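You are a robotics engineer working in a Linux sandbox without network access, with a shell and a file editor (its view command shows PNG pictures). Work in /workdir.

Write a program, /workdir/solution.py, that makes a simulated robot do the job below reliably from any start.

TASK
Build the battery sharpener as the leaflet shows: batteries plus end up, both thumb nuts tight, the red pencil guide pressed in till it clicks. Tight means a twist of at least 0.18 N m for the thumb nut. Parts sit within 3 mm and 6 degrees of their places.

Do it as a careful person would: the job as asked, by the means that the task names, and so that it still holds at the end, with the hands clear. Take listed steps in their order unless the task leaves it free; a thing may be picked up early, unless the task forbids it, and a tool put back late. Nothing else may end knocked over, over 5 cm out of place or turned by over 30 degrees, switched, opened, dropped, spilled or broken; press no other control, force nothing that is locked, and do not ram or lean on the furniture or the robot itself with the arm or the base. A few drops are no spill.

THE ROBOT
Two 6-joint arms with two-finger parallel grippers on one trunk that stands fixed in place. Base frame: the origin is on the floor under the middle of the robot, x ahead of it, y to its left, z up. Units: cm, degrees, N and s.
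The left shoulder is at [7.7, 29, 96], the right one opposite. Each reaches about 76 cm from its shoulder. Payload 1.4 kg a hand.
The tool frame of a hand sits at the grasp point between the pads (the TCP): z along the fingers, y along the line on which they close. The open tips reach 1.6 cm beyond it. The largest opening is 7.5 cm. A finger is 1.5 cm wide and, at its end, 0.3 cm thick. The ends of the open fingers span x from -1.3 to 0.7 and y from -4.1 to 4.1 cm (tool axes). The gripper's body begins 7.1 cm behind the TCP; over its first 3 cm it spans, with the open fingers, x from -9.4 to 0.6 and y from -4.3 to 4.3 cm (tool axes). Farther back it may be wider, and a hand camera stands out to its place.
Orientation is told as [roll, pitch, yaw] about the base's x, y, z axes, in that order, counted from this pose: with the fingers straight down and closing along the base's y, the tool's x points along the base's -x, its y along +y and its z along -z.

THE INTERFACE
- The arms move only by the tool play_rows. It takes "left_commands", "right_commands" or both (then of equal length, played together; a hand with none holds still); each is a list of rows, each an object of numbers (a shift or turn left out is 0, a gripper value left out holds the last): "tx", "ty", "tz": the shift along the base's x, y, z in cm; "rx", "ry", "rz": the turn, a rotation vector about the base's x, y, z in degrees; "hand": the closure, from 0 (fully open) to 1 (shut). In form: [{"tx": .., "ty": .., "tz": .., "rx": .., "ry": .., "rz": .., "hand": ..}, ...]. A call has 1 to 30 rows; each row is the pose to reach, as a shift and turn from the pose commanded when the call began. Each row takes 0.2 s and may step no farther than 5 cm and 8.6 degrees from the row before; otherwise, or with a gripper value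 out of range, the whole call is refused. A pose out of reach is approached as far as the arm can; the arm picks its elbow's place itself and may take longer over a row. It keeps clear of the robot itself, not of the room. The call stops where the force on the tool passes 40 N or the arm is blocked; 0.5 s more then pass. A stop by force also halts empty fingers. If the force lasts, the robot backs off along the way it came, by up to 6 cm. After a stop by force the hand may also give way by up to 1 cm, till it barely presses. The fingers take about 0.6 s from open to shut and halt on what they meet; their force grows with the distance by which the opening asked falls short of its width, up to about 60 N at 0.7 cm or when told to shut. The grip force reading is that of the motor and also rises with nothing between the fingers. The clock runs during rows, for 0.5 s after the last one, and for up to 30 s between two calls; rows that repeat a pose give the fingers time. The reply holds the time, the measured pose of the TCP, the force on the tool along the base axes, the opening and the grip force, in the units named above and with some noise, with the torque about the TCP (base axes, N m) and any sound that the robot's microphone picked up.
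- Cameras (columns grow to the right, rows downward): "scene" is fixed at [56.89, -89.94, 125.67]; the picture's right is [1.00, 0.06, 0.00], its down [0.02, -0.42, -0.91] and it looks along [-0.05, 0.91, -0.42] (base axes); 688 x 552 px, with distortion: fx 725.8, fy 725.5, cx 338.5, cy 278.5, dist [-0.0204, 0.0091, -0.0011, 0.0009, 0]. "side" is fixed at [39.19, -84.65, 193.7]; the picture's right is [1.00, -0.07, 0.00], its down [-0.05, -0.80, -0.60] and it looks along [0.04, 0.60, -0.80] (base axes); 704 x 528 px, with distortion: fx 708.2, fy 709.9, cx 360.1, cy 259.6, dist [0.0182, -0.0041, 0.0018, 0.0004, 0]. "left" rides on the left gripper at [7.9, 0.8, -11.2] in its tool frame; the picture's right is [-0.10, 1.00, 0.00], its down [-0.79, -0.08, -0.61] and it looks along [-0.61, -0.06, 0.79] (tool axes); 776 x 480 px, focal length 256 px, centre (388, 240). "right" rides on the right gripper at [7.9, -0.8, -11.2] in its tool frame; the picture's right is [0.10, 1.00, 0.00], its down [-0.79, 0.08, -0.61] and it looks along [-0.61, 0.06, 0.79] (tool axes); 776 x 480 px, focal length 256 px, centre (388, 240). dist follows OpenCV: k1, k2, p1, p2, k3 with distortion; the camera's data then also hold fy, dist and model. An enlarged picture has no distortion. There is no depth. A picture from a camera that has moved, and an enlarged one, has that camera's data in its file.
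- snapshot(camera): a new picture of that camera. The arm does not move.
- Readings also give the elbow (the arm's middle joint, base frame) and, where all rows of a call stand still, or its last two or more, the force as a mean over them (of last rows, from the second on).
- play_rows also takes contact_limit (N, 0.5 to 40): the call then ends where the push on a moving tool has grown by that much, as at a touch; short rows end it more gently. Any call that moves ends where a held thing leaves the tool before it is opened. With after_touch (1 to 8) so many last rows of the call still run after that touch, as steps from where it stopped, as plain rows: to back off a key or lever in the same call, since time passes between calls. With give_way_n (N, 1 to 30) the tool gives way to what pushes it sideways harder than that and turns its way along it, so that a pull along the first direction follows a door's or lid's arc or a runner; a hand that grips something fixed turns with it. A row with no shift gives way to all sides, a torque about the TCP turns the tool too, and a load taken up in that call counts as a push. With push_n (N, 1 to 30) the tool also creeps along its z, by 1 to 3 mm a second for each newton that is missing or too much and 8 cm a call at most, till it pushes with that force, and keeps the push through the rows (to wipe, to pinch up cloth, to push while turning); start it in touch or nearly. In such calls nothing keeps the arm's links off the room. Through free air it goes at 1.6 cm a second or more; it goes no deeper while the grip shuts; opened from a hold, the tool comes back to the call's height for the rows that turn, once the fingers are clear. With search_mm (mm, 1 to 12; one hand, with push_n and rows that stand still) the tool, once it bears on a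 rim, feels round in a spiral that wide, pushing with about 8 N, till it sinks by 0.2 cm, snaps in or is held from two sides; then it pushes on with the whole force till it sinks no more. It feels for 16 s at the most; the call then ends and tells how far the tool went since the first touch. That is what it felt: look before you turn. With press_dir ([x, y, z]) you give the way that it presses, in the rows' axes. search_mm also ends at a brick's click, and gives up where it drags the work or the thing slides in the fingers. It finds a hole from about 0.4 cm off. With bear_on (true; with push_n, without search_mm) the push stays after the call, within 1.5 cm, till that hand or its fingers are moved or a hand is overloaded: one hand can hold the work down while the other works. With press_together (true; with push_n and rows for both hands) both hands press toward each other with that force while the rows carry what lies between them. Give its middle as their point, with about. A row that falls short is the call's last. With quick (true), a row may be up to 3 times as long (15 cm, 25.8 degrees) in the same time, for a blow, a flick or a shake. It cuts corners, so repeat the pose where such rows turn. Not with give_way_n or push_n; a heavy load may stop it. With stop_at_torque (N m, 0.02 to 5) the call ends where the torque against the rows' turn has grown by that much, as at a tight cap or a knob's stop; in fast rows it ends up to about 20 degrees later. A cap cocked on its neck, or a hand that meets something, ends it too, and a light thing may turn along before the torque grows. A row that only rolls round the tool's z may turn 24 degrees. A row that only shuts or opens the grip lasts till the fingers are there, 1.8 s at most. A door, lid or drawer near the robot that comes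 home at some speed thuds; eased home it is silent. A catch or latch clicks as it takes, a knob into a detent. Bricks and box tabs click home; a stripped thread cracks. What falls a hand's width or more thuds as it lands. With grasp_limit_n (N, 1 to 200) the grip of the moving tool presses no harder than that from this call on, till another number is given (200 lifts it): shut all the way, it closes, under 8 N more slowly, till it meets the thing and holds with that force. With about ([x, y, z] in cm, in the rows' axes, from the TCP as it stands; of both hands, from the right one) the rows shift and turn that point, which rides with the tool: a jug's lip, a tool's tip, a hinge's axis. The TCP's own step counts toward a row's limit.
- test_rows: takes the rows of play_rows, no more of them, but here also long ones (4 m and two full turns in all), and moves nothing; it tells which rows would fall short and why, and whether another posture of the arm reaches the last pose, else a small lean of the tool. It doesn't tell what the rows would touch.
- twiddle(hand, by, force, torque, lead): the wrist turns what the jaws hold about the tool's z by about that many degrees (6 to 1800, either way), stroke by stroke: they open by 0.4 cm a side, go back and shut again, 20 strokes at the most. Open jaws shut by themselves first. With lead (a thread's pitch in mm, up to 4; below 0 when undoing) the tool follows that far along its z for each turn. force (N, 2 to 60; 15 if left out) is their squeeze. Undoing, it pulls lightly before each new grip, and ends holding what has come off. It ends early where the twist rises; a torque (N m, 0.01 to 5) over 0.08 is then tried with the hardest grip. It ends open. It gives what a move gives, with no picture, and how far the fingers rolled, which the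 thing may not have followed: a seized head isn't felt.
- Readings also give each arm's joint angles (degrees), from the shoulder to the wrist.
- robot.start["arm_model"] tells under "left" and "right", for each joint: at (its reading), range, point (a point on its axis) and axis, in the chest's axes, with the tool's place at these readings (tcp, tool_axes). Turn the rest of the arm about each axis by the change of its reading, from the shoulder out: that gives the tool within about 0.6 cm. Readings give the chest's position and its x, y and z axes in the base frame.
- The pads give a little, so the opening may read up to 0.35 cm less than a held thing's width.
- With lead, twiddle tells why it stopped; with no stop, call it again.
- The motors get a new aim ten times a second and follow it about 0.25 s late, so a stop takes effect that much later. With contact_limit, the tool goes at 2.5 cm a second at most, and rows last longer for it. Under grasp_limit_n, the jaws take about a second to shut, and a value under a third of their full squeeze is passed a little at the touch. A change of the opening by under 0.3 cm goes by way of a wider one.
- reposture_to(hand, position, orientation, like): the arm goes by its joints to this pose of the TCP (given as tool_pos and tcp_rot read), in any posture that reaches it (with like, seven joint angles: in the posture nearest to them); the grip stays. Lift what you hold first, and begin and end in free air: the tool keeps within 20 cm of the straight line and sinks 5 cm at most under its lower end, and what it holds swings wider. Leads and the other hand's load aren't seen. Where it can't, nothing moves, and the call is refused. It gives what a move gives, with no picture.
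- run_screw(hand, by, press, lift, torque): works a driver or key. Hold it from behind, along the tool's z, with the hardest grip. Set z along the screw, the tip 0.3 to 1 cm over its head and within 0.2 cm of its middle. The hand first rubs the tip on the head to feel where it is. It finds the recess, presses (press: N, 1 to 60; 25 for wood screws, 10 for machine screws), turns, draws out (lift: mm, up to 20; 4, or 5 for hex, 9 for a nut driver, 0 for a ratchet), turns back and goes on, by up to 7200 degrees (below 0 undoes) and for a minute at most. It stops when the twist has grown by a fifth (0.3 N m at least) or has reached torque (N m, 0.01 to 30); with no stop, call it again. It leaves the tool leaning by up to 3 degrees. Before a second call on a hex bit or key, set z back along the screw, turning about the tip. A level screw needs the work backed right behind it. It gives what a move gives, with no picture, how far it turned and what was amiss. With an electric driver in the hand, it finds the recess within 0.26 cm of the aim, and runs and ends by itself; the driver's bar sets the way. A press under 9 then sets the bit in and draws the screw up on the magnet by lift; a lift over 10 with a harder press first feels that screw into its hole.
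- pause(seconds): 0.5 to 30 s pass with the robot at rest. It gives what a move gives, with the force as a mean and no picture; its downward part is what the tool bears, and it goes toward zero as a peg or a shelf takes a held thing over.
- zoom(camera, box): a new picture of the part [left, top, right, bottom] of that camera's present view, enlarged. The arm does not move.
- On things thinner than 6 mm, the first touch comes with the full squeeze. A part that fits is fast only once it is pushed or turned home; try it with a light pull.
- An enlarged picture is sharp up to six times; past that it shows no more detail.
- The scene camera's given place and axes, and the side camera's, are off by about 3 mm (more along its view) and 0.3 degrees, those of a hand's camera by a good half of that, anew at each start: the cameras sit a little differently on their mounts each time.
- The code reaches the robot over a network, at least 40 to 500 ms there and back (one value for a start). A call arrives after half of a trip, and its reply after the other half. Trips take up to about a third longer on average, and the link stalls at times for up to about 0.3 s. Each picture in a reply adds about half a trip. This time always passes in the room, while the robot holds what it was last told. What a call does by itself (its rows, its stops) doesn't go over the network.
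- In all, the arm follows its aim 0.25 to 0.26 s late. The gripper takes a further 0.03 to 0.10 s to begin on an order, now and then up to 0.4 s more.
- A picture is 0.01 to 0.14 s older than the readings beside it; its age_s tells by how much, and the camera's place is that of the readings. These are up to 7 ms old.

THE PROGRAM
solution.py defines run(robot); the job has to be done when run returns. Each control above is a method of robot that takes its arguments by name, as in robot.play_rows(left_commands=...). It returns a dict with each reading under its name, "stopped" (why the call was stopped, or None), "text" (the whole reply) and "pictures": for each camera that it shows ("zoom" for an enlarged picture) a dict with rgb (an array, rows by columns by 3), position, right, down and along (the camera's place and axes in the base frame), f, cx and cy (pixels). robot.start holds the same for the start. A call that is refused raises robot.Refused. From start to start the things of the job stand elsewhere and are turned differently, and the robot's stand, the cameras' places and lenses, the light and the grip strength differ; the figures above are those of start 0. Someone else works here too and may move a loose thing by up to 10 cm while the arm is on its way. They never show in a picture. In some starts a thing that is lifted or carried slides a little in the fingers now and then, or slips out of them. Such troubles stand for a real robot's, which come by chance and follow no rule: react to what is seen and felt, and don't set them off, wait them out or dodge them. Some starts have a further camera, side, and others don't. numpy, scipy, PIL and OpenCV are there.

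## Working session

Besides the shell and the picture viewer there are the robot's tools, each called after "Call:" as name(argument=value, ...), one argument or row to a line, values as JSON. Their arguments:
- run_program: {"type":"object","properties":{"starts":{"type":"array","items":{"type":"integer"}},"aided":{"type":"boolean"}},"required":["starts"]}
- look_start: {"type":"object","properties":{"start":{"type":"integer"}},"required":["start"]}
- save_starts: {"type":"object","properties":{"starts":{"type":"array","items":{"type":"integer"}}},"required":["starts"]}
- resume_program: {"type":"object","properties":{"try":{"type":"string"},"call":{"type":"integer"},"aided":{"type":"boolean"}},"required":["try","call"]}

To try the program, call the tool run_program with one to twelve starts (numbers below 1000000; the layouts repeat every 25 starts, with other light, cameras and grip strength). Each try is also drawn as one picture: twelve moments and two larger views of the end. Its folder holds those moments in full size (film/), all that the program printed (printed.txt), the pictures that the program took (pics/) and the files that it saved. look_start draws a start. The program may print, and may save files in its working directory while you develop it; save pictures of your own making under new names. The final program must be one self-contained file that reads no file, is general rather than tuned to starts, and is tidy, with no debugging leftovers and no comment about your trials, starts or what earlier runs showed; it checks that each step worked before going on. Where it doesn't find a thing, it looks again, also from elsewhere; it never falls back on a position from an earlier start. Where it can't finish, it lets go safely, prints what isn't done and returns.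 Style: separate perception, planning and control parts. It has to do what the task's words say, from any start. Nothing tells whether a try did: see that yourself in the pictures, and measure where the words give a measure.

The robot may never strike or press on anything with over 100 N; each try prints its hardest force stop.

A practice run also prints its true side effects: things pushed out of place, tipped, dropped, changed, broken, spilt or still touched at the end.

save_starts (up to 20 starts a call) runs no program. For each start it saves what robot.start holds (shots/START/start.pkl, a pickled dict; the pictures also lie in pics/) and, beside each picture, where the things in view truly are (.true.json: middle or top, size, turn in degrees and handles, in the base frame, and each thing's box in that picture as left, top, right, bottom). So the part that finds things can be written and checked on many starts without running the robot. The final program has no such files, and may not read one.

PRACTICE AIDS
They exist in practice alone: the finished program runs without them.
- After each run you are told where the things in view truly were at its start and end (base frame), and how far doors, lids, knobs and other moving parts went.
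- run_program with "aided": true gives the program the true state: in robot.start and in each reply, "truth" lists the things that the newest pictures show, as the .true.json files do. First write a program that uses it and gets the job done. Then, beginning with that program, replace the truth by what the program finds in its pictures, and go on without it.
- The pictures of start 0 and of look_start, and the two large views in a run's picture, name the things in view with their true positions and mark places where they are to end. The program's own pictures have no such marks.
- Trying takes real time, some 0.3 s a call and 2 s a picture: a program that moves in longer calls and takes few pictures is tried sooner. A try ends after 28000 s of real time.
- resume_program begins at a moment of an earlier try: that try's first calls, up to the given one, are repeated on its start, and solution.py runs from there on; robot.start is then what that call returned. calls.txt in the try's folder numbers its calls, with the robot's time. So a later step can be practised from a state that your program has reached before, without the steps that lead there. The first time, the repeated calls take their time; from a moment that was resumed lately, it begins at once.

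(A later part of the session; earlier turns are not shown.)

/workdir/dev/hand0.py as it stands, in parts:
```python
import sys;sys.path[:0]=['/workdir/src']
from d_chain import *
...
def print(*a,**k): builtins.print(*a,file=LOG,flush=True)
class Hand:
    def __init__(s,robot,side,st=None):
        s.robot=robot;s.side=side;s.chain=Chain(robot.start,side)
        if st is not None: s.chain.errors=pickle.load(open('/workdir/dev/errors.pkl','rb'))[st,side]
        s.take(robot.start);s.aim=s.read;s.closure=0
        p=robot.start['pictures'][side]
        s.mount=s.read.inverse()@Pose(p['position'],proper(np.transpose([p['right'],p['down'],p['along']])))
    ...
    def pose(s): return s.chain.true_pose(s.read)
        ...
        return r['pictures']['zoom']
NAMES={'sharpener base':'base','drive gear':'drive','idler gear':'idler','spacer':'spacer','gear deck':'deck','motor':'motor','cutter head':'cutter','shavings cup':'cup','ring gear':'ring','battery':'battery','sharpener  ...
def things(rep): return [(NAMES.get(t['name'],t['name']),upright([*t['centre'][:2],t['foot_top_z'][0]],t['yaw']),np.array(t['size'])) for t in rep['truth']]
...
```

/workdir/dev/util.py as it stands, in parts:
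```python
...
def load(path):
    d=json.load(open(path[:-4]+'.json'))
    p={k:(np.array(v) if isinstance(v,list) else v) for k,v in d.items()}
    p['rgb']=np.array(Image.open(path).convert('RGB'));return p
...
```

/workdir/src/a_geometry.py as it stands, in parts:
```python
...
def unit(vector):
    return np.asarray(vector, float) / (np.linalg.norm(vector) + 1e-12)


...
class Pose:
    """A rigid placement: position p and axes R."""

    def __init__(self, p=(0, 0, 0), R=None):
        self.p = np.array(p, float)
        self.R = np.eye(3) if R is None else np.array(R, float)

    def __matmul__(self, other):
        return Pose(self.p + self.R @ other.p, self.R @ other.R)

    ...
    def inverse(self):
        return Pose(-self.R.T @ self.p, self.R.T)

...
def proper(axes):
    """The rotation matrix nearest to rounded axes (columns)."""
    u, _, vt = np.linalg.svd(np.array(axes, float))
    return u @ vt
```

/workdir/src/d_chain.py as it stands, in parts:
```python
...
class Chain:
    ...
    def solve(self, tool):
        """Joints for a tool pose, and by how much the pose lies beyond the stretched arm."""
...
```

View /tmp/a.png

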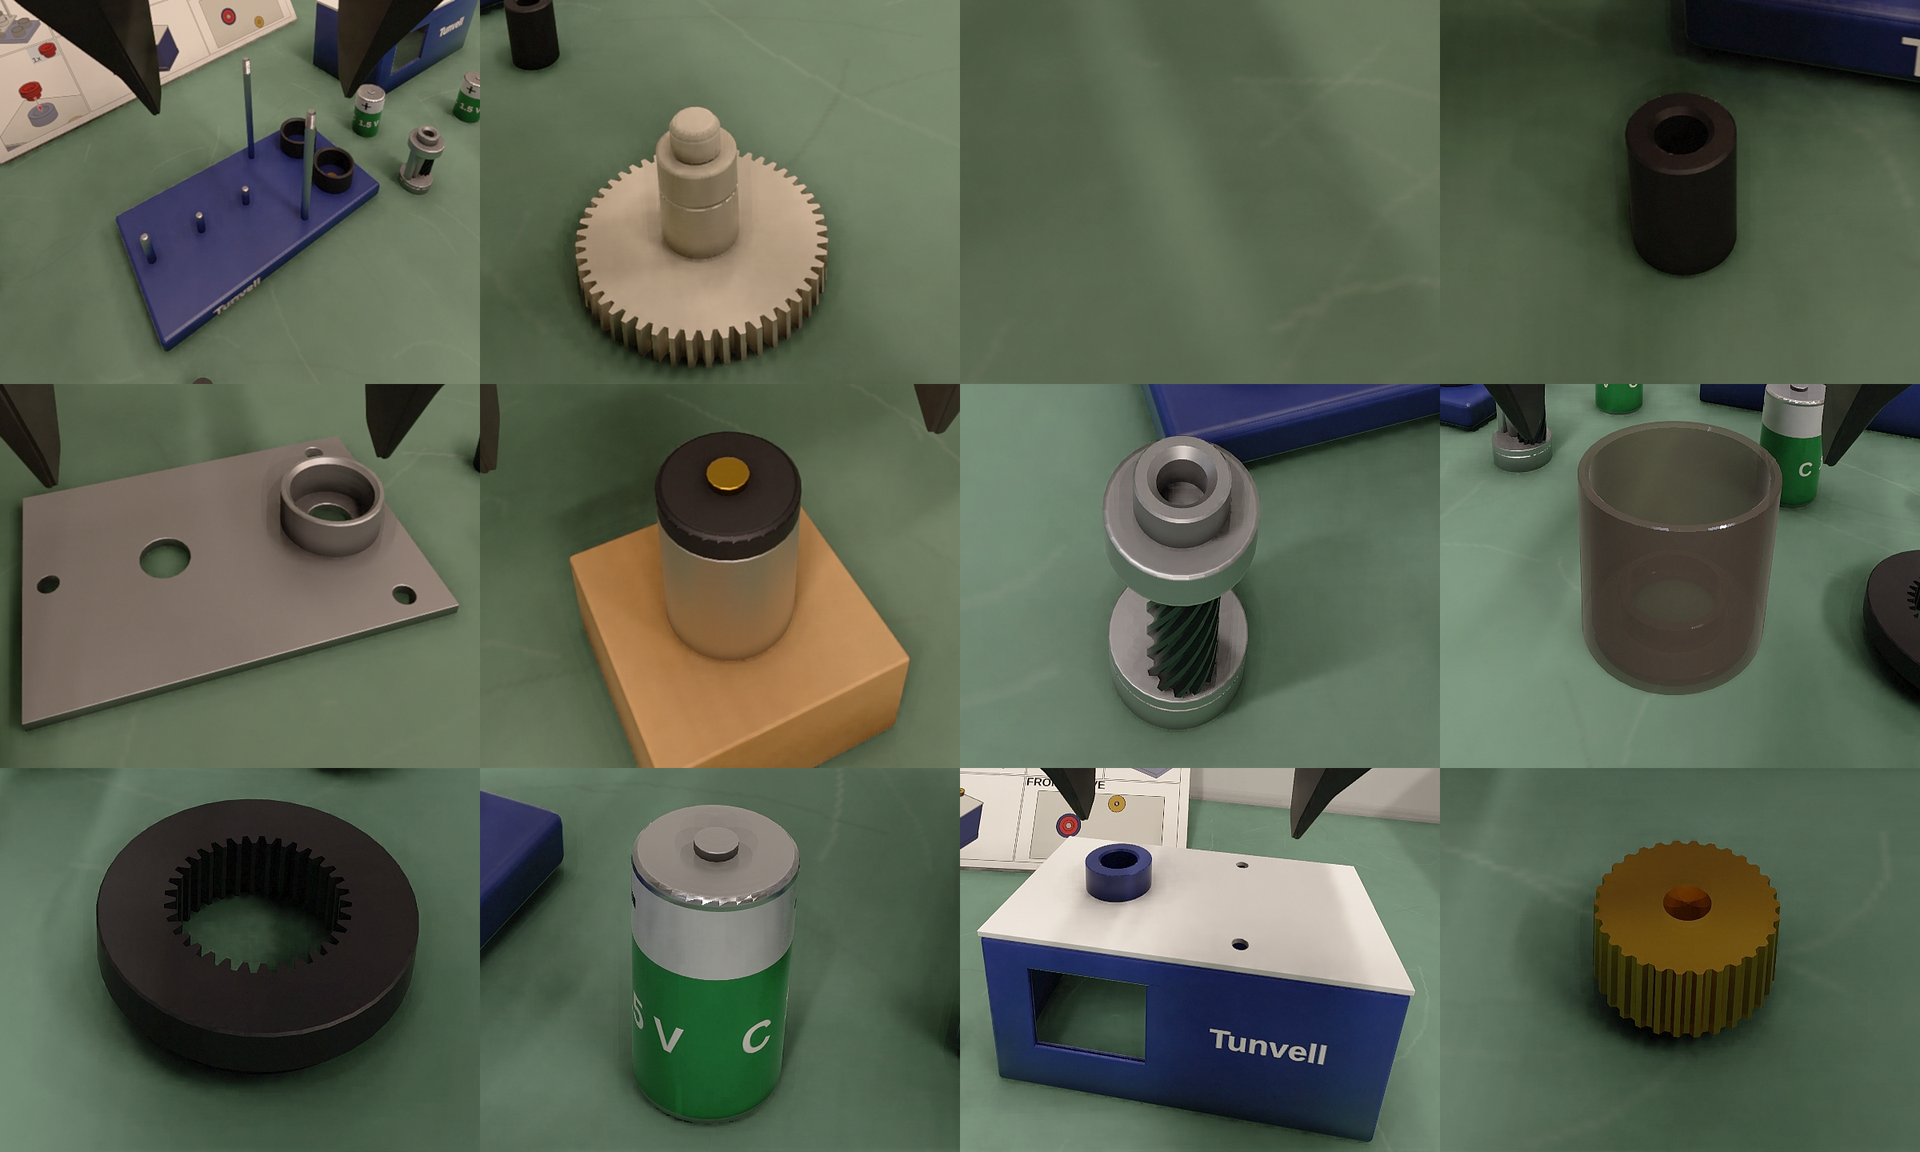

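```bash
cd /workdir/src; cat > b_models.py <<'EOF'
from a_geometry import *
# ======================================================================================
# Models: the parts, each with its origin at the middle of its foot, and the gripper
# ======================================================================================

# Solids hide things, are kept clear of, and have a paint.
Tube = namedtuple("Tube", "bore radius z0 z1 paint x y", defaults=(0, 0))
Box = namedtuple("Box", "half_x half_y z0 z1 paint x y", defaults=(0, 0))
# Edges are what a picture shows of a shape.
Rim = namedtuple("Rim", "radius z x y", defaults=(0, 0))
Flanks = namedtuple("Flanks", "radius z0 z1 x y", defaults=(0, 0))
Line = namedtuple("Line", "a b")
Teeth = namedtuple("Teeth", "count root tip root_share tip_share z")
Shape = namedtuple("Shape", "solids edges")


def frame(half_x, half_y, z):
    corners = [(half_x, half_y), (-half_x, half_y), (-half_x, -half_y), (half_x, -half_y)]
    return [Line((*corners[i - 1], z), (*corners[i], z)) for i in range(4)]


def posts(half_x, half_y, z0, z1):
    return [Line((x, y, z0), (x, y, z1)) for x in (-half_x, half_x) for y in (-half_y, half_y)]


POST, DRIVE_PIN, IDLER_PIN = (-8.4, 0.0), (-4.6, 0.0), (-0.7, 0.0)
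RODS = ((2.2, 3.6), (2.2, -3.6))
WELLS = ((6.4, 2.15), (6.4, -2.15))
PINS = ((POST, 4.3), (DRIVE_PIN, 3.3), (IDLER_PIN, 3.2), (RODS[0], 12.1), (RODS[1], 12.1))
DECK_X, MOTOR_X = -2.7, 1.2

SHAPES = {
    "base": Shape(
        [Box(9.5, 5, 0.3, 1.5, "blue"), Box(9.3, 4.8, 0, 0.3, "black"),
         *[Tube(0, 0.3, 1.5, top, "steel", *xy) for xy, top in PINS],
         *[Tube(1.4, 1.66, 1.5, 3.5, "black", *xy) for xy in WELLS]],
        [*frame(9.45, 4.95, 1.45), *frame(9.5, 5, 0.3),
         *[Flanks(0.3, 1.7, top - (1.3 if top > 10 else 0.3), *xy) for xy, top in PINS],
         *[Rim(0.3, top - 1.4, *xy) for xy, top in PINS[3:]],
         *[edge for xy in WELLS for edge in (Rim(1.66, 1.5, *xy), Rim(1.62, 3.5, *xy), Flanks(1.66, 1.5, 3.4, *xy))]]),
    "drive gear": Shape(
        [Tube(0, 2.45, 0, 0.6, "white"), Tube(0, 0.8, 0.6, 2.7, "white"), Tube(0, 0.5, 2.7, 3.5, "white")],
        [Teeth(52, 2.46, 2.69, 0.6, 0.3, 0.6), Rim(0.8, 0.6), Rim(0.8, 2.0), Rim(0.78, 2.68), Flanks(0.8, 0.6, 2.6),
         Flanks(0.5, 2.7, 3.3), Rim(0.5, 2.7)]),
    "idler gear": Shape(
        [Tube(0.33, 1.3, 0, 0.6, "orange"), Tube(0.33, 0.65, 0.6, 1.7, "orange")],
        [Teeth(28, 1.28, 1.5, 0.6, 0.3, 0.6), Rim(0.65, 0.6), Rim(0.63, 1.68), Rim(0.33, 1.7), Flanks(0.65, 0.6, 1.6)]),
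    "spacer": Shape(
        [Tube(0.33, 0.7, 0, 2, "black")],
        [Rim(0.7, 0.04), Rim(0.7, 1.95), Rim(0.66, 2), Rim(0.43, 2), Rim(0.33, 1.9), Flanks(0.7, 0.05, 1.95)]),
    "gear deck": Shape(
        [Box(6.4, 4.4, 0, 0.3, "grey"), Tube(1.45, 1.75, 0.3, 1.8, "grey", MOTOR_X - DECK_X)],
        [*frame(6.4, 4.4, 0.3), *frame(6.4, 4.4, 0), Rim(0.9, 0.3, DRIVE_PIN[0] - DECK_X),
         *[Rim(0.37, 0.3, x - DECK_X, y) for x, y in (POST, *RODS)],
         Rim(1.75, 0.3, MOTOR_X - DECK_X), Rim(1.73, 1.78, MOTOR_X - DECK_X), Rim(1.45, 1.7, MOTOR_X - DECK_X),
         Flanks(1.75, 0.3, 1.7, MOTOR_X - DECK_X)]),
    "motor": Shape(
        [Tube(0, 0.6, 0, 2.0, "brass"), Tube(0, 1.4, 2.0, 5.7, "steel"), Tube(0, 1.4, 5.7, 6.3, "black"),
         Tube(0, 0.4, 6.3, 6.4, "brass")],
        [Flanks(1.4, 2.3, 6.2), Rim(1.4, 2.1), Rim(1.4, 5.7), Rim(1.37, 6.27), Rim(0.4, 6.4)]),
    "cutter head": Shape(
        [Tube(0, 1.28, 0, 1, "steel"), Tube(0, 0.8, 1, 4.4, "black"), Tube(0, 1.28, 4.4, 5.2, "steel"),
         Tube(0.45, 0.8, 5.2, 6, "steel")],
        [Rim(1.28, 0.03), Rim(1.26, 0.98), Flanks(1.28, 0.05, 0.95), Rim(1.28, 4.42), Rim(1.26, 5.18), Flanks(1.28, 4.45, 5.15),
         Rim(0.8, 5.2), Rim(0.78, 5.98), Rim(0.58, 6), Rim(0.45, 5.87), Flanks(0.8, 5.25, 5.95)]),
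    "shavings cup": Shape(
        [Tube(2.5, 2.8, 0, 5.4, "smoke"), Tube(1.4, 2.8, 0, 0.3, "smoke")],
        [Rim(2.8, 0.03), Rim(2.78, 5.38), Rim(2.52, 5.38), Flanks(2.8, 0.05, 5.35)]),
    "ring gear": Shape(
        [Tube(1.5, 2.45, 0, 0.6, "black"), Tube(1.5, 2.8, 0.6, 1.4, "black")],
        [Rim(2.8, 0.62), Rim(2.78, 1.38), Flanks(2.8, 0.65, 1.35)]),
    "battery": Shape(
        [Tube(0, 1.31, 0, 3.35, "green"), Tube(0, 1.31, 3.35, 4.8, "steel"), Tube(0, 0.35, 4.8, 5, "steel")],
        [Rim(1.31, 0.15), Rim(1.31, 3.35), Rim(1.31, 4.65), Rim(1.24, 4.8), Rim(0.35, 5), Rim(0.35, 4.8), Flanks(1.31, 0.2, 4.6)]),
    "hood": Shape(
        [Box(9.5, 5, 0, 9.2, "blue"), Box(9.5, 5, 9.2, 9.4, "white"), Tube(1.05, 1.85, 9.4, 10.9, "blue", DRIVE_PIN[0])],
        [*frame(9.5, 5, 9.4), *frame(9.5, 5, 9.2), *frame(9.5, 5, 0), *posts(9.47, 4.97, 0.2, 9.0),
         *[Rim(0.4, 9.4, *xy) for xy in RODS], Rim(1.85, 9.4, DRIVE_PIN[0]), Rim(1.83, 10.88, DRIVE_PIN[0]),
         Flanks(1.85, 9.4, 10.8, DRIVE_PIN[0])]),
    "thumb nut": Shape(
        [Tube(0.33, 1.0, 0, 0.3, "brass"), Tube(0.33, 1.22, 0.3, 1.5, "brass")],
        [Teeth(30, 1.22, 1.31, 0.65, 0.4, 1.5), Teeth(30, 1.22, 1.31, 0.65, 0.4, 0.3), Rim(0.34, 1.5), Flanks(1.31, 0.35, 1.45)]),
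    "pencil guide": Shape(
        [Tube(0, 1.0, 0, 1, "red"), Tube(0.45, 1.4, 1, 1.9, "red")],
        [Rim(1.0, 0.05), Flanks(1.0, 0.1, 0.95), Rim(1.4, 1.02), Rim(1.38, 1.88), Rim(0.8, 1.9), Flanks(1.4, 1.05, 1.85)]),
}


class Body:
    """A shape at a pose."""

    def __init__(self, kind, pose):
        self.kind, self.pose, self.shape = kind, pose, SHAPES[kind]

    def at(self, pose):
        return Body(self.kind, pose)
EOF
cat > c_vision.py <<'EOF'
from b_models import *
# ======================================================================================
# Perception, part 1: laying the edges of a model on those of a picture
# ======================================================================================


def camera_pose(picture):
    return Pose(picture["position"], proper(np.transpose([picture["right"], picture["down"], picture["along"]])))


class View:
    """A picture with its pinhole camera; screens are convex things that may hide the scene."""

    def __init__(self, rgb, focal, centre, pose, screens=()):
        self.rgb, self.focal, self.centre, self.pose, self.screens = rgb, focal, np.array(centre), pose, screens
        self.size = np.array(rgb.shape[1::-1])
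        self.cache = {}

    @classmethod
    def of(cls, picture, pose=None, screens=()):
        rgb, focal, centre = np.ascontiguousarray(picture["rgb"]), picture["f"], (picture["cx"], picture["cy"])
        if picture.get("dist") is not None:
            lens = np.array([[focal, 0, centre[0]], [0, picture["fy"], centre[1]], [0, 0, 1]])
            plain = np.array([[focal, 0, centre[0]], [0, focal, centre[1]], [0, 0, 1]])
            rgb = cv2.undistort(rgb, lens, np.array(picture["dist"], float), None, plain)
        return cls(rgb, focal, centre, pose or camera_pose(picture), screens)

    def project(self, points):
        """Pixel coordinates and depths."""
        local = (np.asarray(points) - self.pose.p) @ self.pose.R
        return self.focal * local[..., :2] / np.maximum(local[..., 2:], 1e-3) + self.centre - 0.5, local[..., 2]

    def shows(self, pixels, depths, border=3):
        return (depths > 2) & (pixels > border).all(-1) & (pixels < self.size - 1 - border).all(-1)

    def scale_at(self, point):
        """Pixels to a cm."""
        return self.focal / max(2.0, (point - self.pose.p) @ self.pose.R[:, 2])

    def slopes(self, blur):
        """Colour gradients along x and y, relative to the local brightness."""
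        if blur not in self.cache:
            soft = cv2.GaussianBlur(self.rgb.astype(np.float32), (0, 0), blur)
            grey = cv2.transform(soft, np.full((1, 3), 1 / 3))
            level = (cv2.GaussianBlur(grey, (0, 0), 3 * blur) + 20) / float(1.25 * np.hypot(blur, 0.8))
            tone = cv2.transform(soft, 1.5 * np.eye(3) - 0.5 / 3)
            step = np.array([[-1, 0, 1]], np.float32)
            self.cache[blur] = np.dstack([cv2.filter2D(tone, -1, k) for k in (step, step.T)]) / level[..., None]
        return self.cache[blur]


def pick_pixels(image, pixels):
    """Bilinear samples of an image at a 2-d array of pixel coordinates."""
    pixels = np.ascontiguousarray(pixels, np.float32)
    return cv2.remap(image, pixels, None, cv2.INTER_LINEAR, borderMode=cv2.BORDER_REPLICATE)


def line_points(a, b, step):
    a, b = np.array(a, float), np.array(b, float)
    count = int(np.clip(np.linalg.norm(b - a) / step, 2, 40))
    return a + np.outer((np.arange(count) + 0.7) / (count + 0.4), b - a), np.tile(unit(b - a), (count, 1))


def ring_points(radius, angles, z):
    return np.c_[radius * np.cos(angles), radius * np.sin(angles), np.full(len(angles), z)]


def edge_points(edge, eye, step):
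    """Points and tangents along a model edge, as seen from eye."""
    if isinstance(edge, Line):
        return line_points(edge.a, edge.b, step)
    if isinstance(edge, Rim):
        count = int(np.clip(2 * np.pi * edge.radius / step, 10, 72))
        angles = (np.arange(count) + 0.5) * 2 * np.pi / count
        return ring_points(edge.radius, angles, edge.z) + (edge.x, edge.y, 0), ring_points(1, angles + np.pi / 2, 0)
    if isinstance(edge, Flanks):
        toward = eye[:2] - (edge.x, edge.y)
        aside = np.arccos(min(1.0, edge.radius / np.linalg.norm(toward)))
        left, right = ring_points(edge.radius, np.arctan2(toward[1], toward[0]) + np.array([aside, -aside]), 0)
        low, high = np.array([edge.x, edge.y, edge.z0]), np.array([edge.x, edge.y, edge.z1])
        pair = line_points(left + low, left + high, step), line_points(right + high, right + low, step)
        return tuple(np.vstack(part) for part in zip(*pair))
    pitch = 2 * np.pi / edge.count
    angles = np.arange(edge.count) * pitch
    corners = [ring_points(radius, angles + share * pitch / 2, edge.z) for radius, share in (
        (edge.root, -edge.root_share), (edge.tip, -edge.tip_share), (edge.tip, edge.tip_share), (edge.root, edge.root_share))]
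    starts, ends = np.vstack(corners[:3]), np.vstack(corners[1:])
    return (starts + ends) / 2, (ends - starts) / np.linalg.norm(ends - starts, axis=1, keepdims=True)


def slab_span(origin, rays, low, high):
    rays = np.where(np.abs(rays) < 1e-9, 1e-9, rays)
    a, b = (low - origin) / rays, (high - origin) / rays
    return np.minimum(a, b), np.maximum(a, b)


def disc_span(origin, rays, radius):
    a, b = (rays * rays).sum(1) + 1e-12, rays @ origin
    square = b * b - a * (origin @ origin - radius * radius)
    root = np.sqrt(np.maximum(square, 0))
    return np.where(square > 0, (-b - root) / a, np.inf), np.where(square > 0, (-b + root) / a, -np.inf)


def first_hit(solid, origin, rays, shrink=0.0):
    """Multiple of each ray at which it enters the solid; infinite where it misses."""
    near, far = slab_span(origin[2], rays[:, 2], solid.z0 + shrink, solid.z1 - shrink)
    flat = origin[:2] - (solid.x, solid.y)
    if isinstance(solid, Box):
        spans = [slab_span(flat[k], rays[:, k], shrink - half, half - shrink) for k, half in enumerate(solid[:2])]
    else:
        spans = [disc_span(flat, rays[:, :2], solid.radius - shrink)]
    for a, b in spans:
        near, far = np.maximum(near, a), np.minimum(far, b)
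    if isinstance(solid, Tube) and solid.bore:
        a, b = disc_span(flat, rays[:, :2], solid.bore + shrink)
        near = np.where((near >= a) & (near <= b), b, near)
    return np.where((near < far) & (near > 0), near, np.inf)


def unseen(view, points, bodies, shrink=0.06):
    """Which points are hidden by the bodies or by the view's screens."""
    eye = view.pose.p
    rays = points - eye
    hidden = np.zeros(len(points), bool)
    for body in bodies:
        origin, local = (eye - body.pose.p) @ body.pose.R, rays @ body.pose.R
        for solid in body.shape.solids:
            hidden |= first_hit(solid, origin, local, shrink) < 1
    for planes in view.screens:
        along, room = rays @ planes[:, :3].T, -(planes[:, :3] @ eye + planes[:, 3])
        steps = room / np.where(np.abs(along) < 1e-9, 1e-9, along)
        near, far = np.where(along < 0, steps, 0).max(1), np.where(along >= 0, steps, 1).min(1)
        hidden |= near < np.minimum(far, 1)
    return hidden


Outline = namedtuple("Outline", "points pixels normals pulls labels scales")


def outline(view, bodies, others, pivot, spacing=5.0):
    """Visible edge points of the bodies; pulls are the pixels that a twist moves each across its edge."""
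    points, tangents, labels = [], [], []
    for body in bodies:
        eye, step = body.pose.inverse()(view.pose.p), spacing / view.scale_at(body.pose.p)
        for edge in body.shape.edges:
            local, along = edge_points(edge, eye, step)
            labels.append(np.full(len(local), len(labels)))
            points.append(body.pose(local))
            tangents.append(along @ body.pose.R.T)
    points, tangents, labels = np.vstack(points), np.vstack(tangents), np.concatenate(labels)
    pixels, depths = view.project(points)
    keep = np.flatnonzero(view.shows(pixels, depths))
    keep = keep[~unseen(view, points[keep], [*bodies, *others])]
    points, pixels, depths = points[keep], pixels[keep], depths[keep]
    along = view.project(points + 0.01 * tangents[keep])[0] - pixels
    normals = np.c_[-along[:, 1], along[:, 0]] / (np.linalg.norm(along, axis=1, keepdims=True) + 1e-12)
    pull = np.c_[normals * view.focal, -(normals * (pixels - view.centre)).sum(1)] / depths[:, None] @ view.pose.R.T
    return Outline(points, pixels, normals, np.c_[pull, np.cross(points - pivot, pull)], labels[keep], view.focal / depths)


def edge_strength(view, pixels, normals, blur):
    """Colour step across and along the edges at a 2-d array of pixels, one row for each normal."""
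    slopes = view.slopes(blur)
    x, y = pick_pixels(slopes[..., :3], pixels), pick_pixels(slopes[..., 3:], pixels)
    nx, ny = normals.astype(np.float32).T[:, :, None, None]
    return np.linalg.norm(x * nx + y * ny, axis=2), np.linalg.norm(x * ny - y * nx, axis=2)


def edge_peaks(view, line, reach):
    """Offsets and weights of the picture's edges along each normal of an outline."""
    steps = np.arange(-reach - 1, reach + 2)
    across, along = edge_strength(view, line.pixels[:, None] + line.normals[:, None] * steps[:, None], line.normals,
                                  1.0 if reach < 11 else 2.0)
    before, peak, after = across[:, :-2], across[:, 1:-1], across[:, 2:]
    offsets = steps[1:-1] + np.clip(0.5 * (before - after) / np.minimum(before - 2 * peak + after, -1e-6), -0.5, 0.5)
    real = (peak > before) & (peak >= after) & (along[:, 1:-1] < 0.6 * peak)
    return offsets, np.where(real, peak ** 2 / (peak ** 2 + 0.12 ** 2), 0)


Fit = namedtuple("Fit", "move information quality count")


def fit_edges(views, bodies, others, spread, reaches=(8, 4, 3), start=None):
    """The rigid move of the bodies that lays their edges on the pictures'.

    spread holds the six expected errors along and about the first body's axes, or their 6 x 6
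    information in the room's axes. Each model edge may be a little off by itself.
    """
    pivot = bodies[0].pose.p
    prior = np.array(spread, float)
    if prior.ndim == 1:
        axes = np.kron(np.eye(2), bodies[0].pose.R)
        prior = axes @ np.diag(prior ** -2) @ axes.T
    twist = np.zeros(6) if start is None else np.array(start, float)
    for reach in reaches:
        moved = [body.at(body.pose.moved(twist, pivot)) for body in bodies]
        seen = [(view, outline(view, moved, others, pivot + twist[:3])) for view in views]
        seen = [(view, line) for view, line in seen if len(line.points) > 3]
        if not seen:
            return Fit(Pose(), np.zeros((6, 6)), 0.0, 0)
        offsets, strengths = map(np.vstack, zip(*[edge_peaks(view, line, reach + 1) for view, line in seen]))
        pulls = np.vstack([line.pulls for _, line in seen])
        labels = np.concatenate([line.labels + 1000 * i for i, (_, line) in enumerate(seen)])
        members = (labels[:, None] == np.unique(labels)).astype(float)
        slack = np.hypot(0.25, 0.004 * np.concatenate([line.scales for _, line in seen]))
        design = np.c_[pulls, members * slack[:, None]]
        step = np.zeros(design.shape[1])
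        for width in np.geomspace(0.6 * reach, max(0.8, 0.2 * reach), 6):
            votes = (strengths * np.exp(-0.5 * ((offsets - (design @ step)[:, None]) / width) ** 2)) ** 2
            total = votes.sum(1)
            targets, found = (votes * offsets).sum(1) / (total + 1e-12), total / (total + 0.1)
            weighted = design.T * found / width ** 2
            normal = weighted @ design + np.diag(np.r_[np.zeros(6), np.ones(len(step) - 6)])
            normal[:6, :6] += prior
            step = np.linalg.solve(normal, weighted @ targets - np.r_[prior @ twist, np.zeros(len(step) - 6)])
        twist = twist + step[:6]
    information = np.linalg.inv(np.linalg.inv(normal)[:6, :6]) - prior
    return Fit(Pose().moved(twist, pivot), information, float(found.mean()), len(found))


def best_shift(view, bodies, others, radius):
    """The twist across the line of sight, within radius cm, that best lays the bodies on edges."""
    pivot = bodies[0].pose.p
    line = outline(view, bodies, others, pivot, spacing=8.0)
    if len(line.points) < 4:
        return np.zeros(6)
    scale = view.scale_at(pivot)
    stride = max(1.0, radius * scale / 20)
    steps = np.arange(-20, 21) * stride
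    shifts = np.array([s for s in itertools.product(steps, steps) if np.hypot(*s) <= radius * scale + 1])
    across, along = edge_strength(view, line.pixels[:, None] + shifts * (line.scales / scale)[:, None, None],
                                  line.normals, 1.0 if stride < 1.8 else 2.0)
    strength = np.maximum(across - along, 0)
    scores = (strength / (strength + 0.2)).mean(0) * (1 - 0.15 * (shifts ** 2).sum(1) / (radius * scale + 1) ** 2)
    return np.r_[view.pose.R[:, :2] @ shifts[scores.argmax()] / scale, 0, 0, 0]
EOF
cat > ../dev/dims.py <<'EOF'
import sys;sys.path[:0]=['/workdir/src','/workdir/dev']
from c_vision import *
import pickle
from PIL import Image
np.set_printoptions(precision=3,suppress=True,linewidth=200)
K={'drive':'drive gear','idler':'idler gear','deck':'gear deck','cutter':'cutter head','cup':'shavings cup','ring':'ring gear','nut':'thumb nut','guide':'pencil guide'}
def draw(view,bodies,others=(),gamma=.7,img=None,col=(255,255,0),spacing=5):
    im=(255*(view.rgb/255)**gamma).astype(np.uint8) if img is None else img
    l=outline(view,bodies,others,bodies[0].pose.p,spacing)
    for u,v in np.rint(l.pixels).astype(int): im[v,u]=col
    return im
def fitone(v,b,sp=(1,1,1,.02,.02,.1),others=()):
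    best=None;T=[e for e in b.shape.edges if isinstance(e,Teeth)]
    for k in range(4 if T else 1):
        c=b.at(b.pose.moved([0,0,0,0,0,k*2*np.pi/T[0].count/4 if T else 0]))
        s=best_shift(v,[c],others,1.5)
        f=fit_edges([v],[c],others,sp,(14,8,4,3,3),s)
        if best is None or f.quality>best[0].quality: best=(f,c.at(f.move@c.pose))
    return best
def residuals(items,kind):
    E=SHAPES[kind].edges;rows={i:[] for i in range(len(E))}
    for v,b in items:
        l=outline(v,[b],[],b.pose.p,3);off,st=edge_peaks(v,l,4)
        w=st*np.exp(-.5*(off/2.5)**2);k=w.argmax(1);o=off[np.arange(len(k)),k];ww=w.max(1)
        P=b.pose.inverse()(l.points);g=l.pulls[:,:3]@b.pose.R
        for i,e in enumerate(E):
            m=l.labels==i
            c=np.array([getattr(e,'x',0),getattr(e,'y',0),0]);r=(P[m]-c)*[1,1,0]
            if isinstance(e,Line):
                d=unit(np.subtract(e.b,e.a));r=r-np.outer(r@d,d)
            r/=np.linalg.norm(r,axis=1,keepdims=True)+1e-9
            rows[i].append(np.c_[(g[m]*r).sum(1),g[m][:,2],g[m][:,0],g[m][:,1],o[m],ww[m]])
    for i,e in enumerate(E):
        A=np.vstack(rows[i])
        if len(A)<4: continue
        X=A[:,:4] if getattr(e,'x',0) else A[:,:2];w=A[:,5]**2
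        for it in range(5):
            x=np.linalg.solve(X.T@(X*w[:,None])+np.eye(X.shape[1])*3000,X.T@(w*A[:,4]));r=A[:,4]-X@x;w=A[:,5]**2/(1+r*r)
        print('   %-60s n %3d hit %.2f d %s rms %.2f'%(str(type(e).__name__)+str(tuple(e)),len(A),np.mean(A[:,5]>.3),x,np.sqrt((w*r*r).sum()/(w.sum()+1e-9))))
def loadall():
    D=[]
    for r in ('006_start9','006_start3'):
        D+=[dict(d,run=r) for d in pickle.load(open('/workdir/runs/%s/data.pkl'%r,'rb'))]
    return D
if __name__=='__main__':
    D=loadall();ims=[]
    for name in sys.argv[1:]:
        kind=K.get(name,name);items=[]
        for d in D:
            if d['name']!=name or 'test' in d or (name=='idler' and d['run'][-1]=='9'): continue
            v=View.of(d['pic'],d['cam']);f,b=fitone(v,Body(kind,d['T']))
            print(name,'q %.2f'%f.quality,'shift',b.pose.p-d['T'].p,'lean %.2f'%b.pose.lean);items.append((v,b))
        residuals(items,kind)
        for v,b in items[-2:]: ims.append(draw(v,[b],spacing=4)[::-1,::-1])
    Image.fromarray(np.vstack([np.hstack(ims[i:i+2]) for i in range(0,len(ims),2)])).save('/tmp/a.png')
EOF
cd ../dev; export OMP_NUM_THREADS=1; time python3 dims.py drive idler nut | sed 's/  */ /g'
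```

```text
drive q 0.49 shift [-0.254 0.338 0.255] lean 2.31
drive q 0.54 shift [-0.026 0.162 -0.279] lean 1.31
drive q 0.44 shift [ 0.13 0.161 -0.102] lean 3.46
drive q 0.53 shift [-0.114 0.296 0.324] lean 2.07
drive q 0.52 shift [ 0.132 0.117 -0.199] lean 1.16
drive q 0.47 shift [ 0.178 0.134 -0.212] lean 0.59
 Teeth(52, 2.46, 2.69, 0.6, 0.3, 0.6) n 881 hit 0.72 d [-0.004 -0.001] rms 0.84
 Rim(0.8, 0.6, 0, 0) n 259 hit 0.85 d [0.005 0.014] rms 0.59
 Rim(0.8, 2.0, 0, 0) n 259 hit 0.85 d [ 0.007 -0.003] rms 0.81
 Rim(0.78, 2.68, 0, 0) n 345 hit 0.90 d [ 0.022 -0.005] rms 0.70
 Flanks(0.8, 0.6, 2.6, 0, 0) n 432 hit 0.90 d [0.003 0. ] rms 0.68
 Flanks(0.5, 2.7, 3.3, 0, 0) n 124 hit 0.85 d [0.001 0. ] rms 0.47
 Rim(0.5, 2.7, 0, 0) n 219 hit 0.91 d [-0.001 0.009] rms 0.51
idler q 0.76 shift [-0.029 0.003 -0.208] lean 1.18
idler q 0.58 shift [ 0.203 -0.023 -0.371] lean 1.22
idler q 0.63 shift [ 0.287 0.197 -0.321] lean 1.32
 Teeth(28, 1.28, 1.5, 0.6, 0.3, 0.6) n 230 hit 0.88 d [0.017 0.008] rms 0.76
 Rim(0.65, 0.6, 0, 0) n 134 hit 0.89 d [0.006 0.011] rms 0.62
 Rim(0.63, 1.68, 0, 0) n 216 hit 0.96 d [-0.01 0.002] rms 0.53
 Rim(0.33, 1.7, 0, 0) n 182 hit 1.00 d [ 0.001 -0.019] rms 0.26
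 Flanks(0.65, 0.6, 1.6, 0, 0) n 174 hit 1.00 d [0.013 0. ] rms 0.58
nut q 0.75 shift [-0.003 -0.038 -0.334] lean 0.46
nut q 0.66 shift [ 0.03 -0.099 0.031] lean 0.08
nut q 0.65 shift [-0.065 0.13 -0.114] lean 0.86
nut q 0.74 shift [ 0.216 -0.05 -0.792] lean 0.84
nut q 0.64 shift [ 0.126 0.027 -0.404] lean 1.11
nut q 0.66 shift [ 0.253 0.092 -0.33 ] lean 0.62
 Teeth(30, 1.22, 1.31, 0.65, 0.4, 1.5) n 540 hit 0.93 d [ 0.012 -0. ] rms 0.45
 Teeth(30, 1.22, 1.31, 0.65, 0.4, 0.3) n 323 hit 0.35 d [-0.002 0.021] rms 0.74
 Rim(0.34, 1.5, 0, 0) n 373 hit 1.00 d [0.001 0.001] rms 0.23
 Flanks(1.31, 0.35, 1.45, 0, 0) n 382 hit 0.95 d [-0. -0.] rms 0.50
real	0m28.591s
user	0m8.794s
sys	0m18.730s
```

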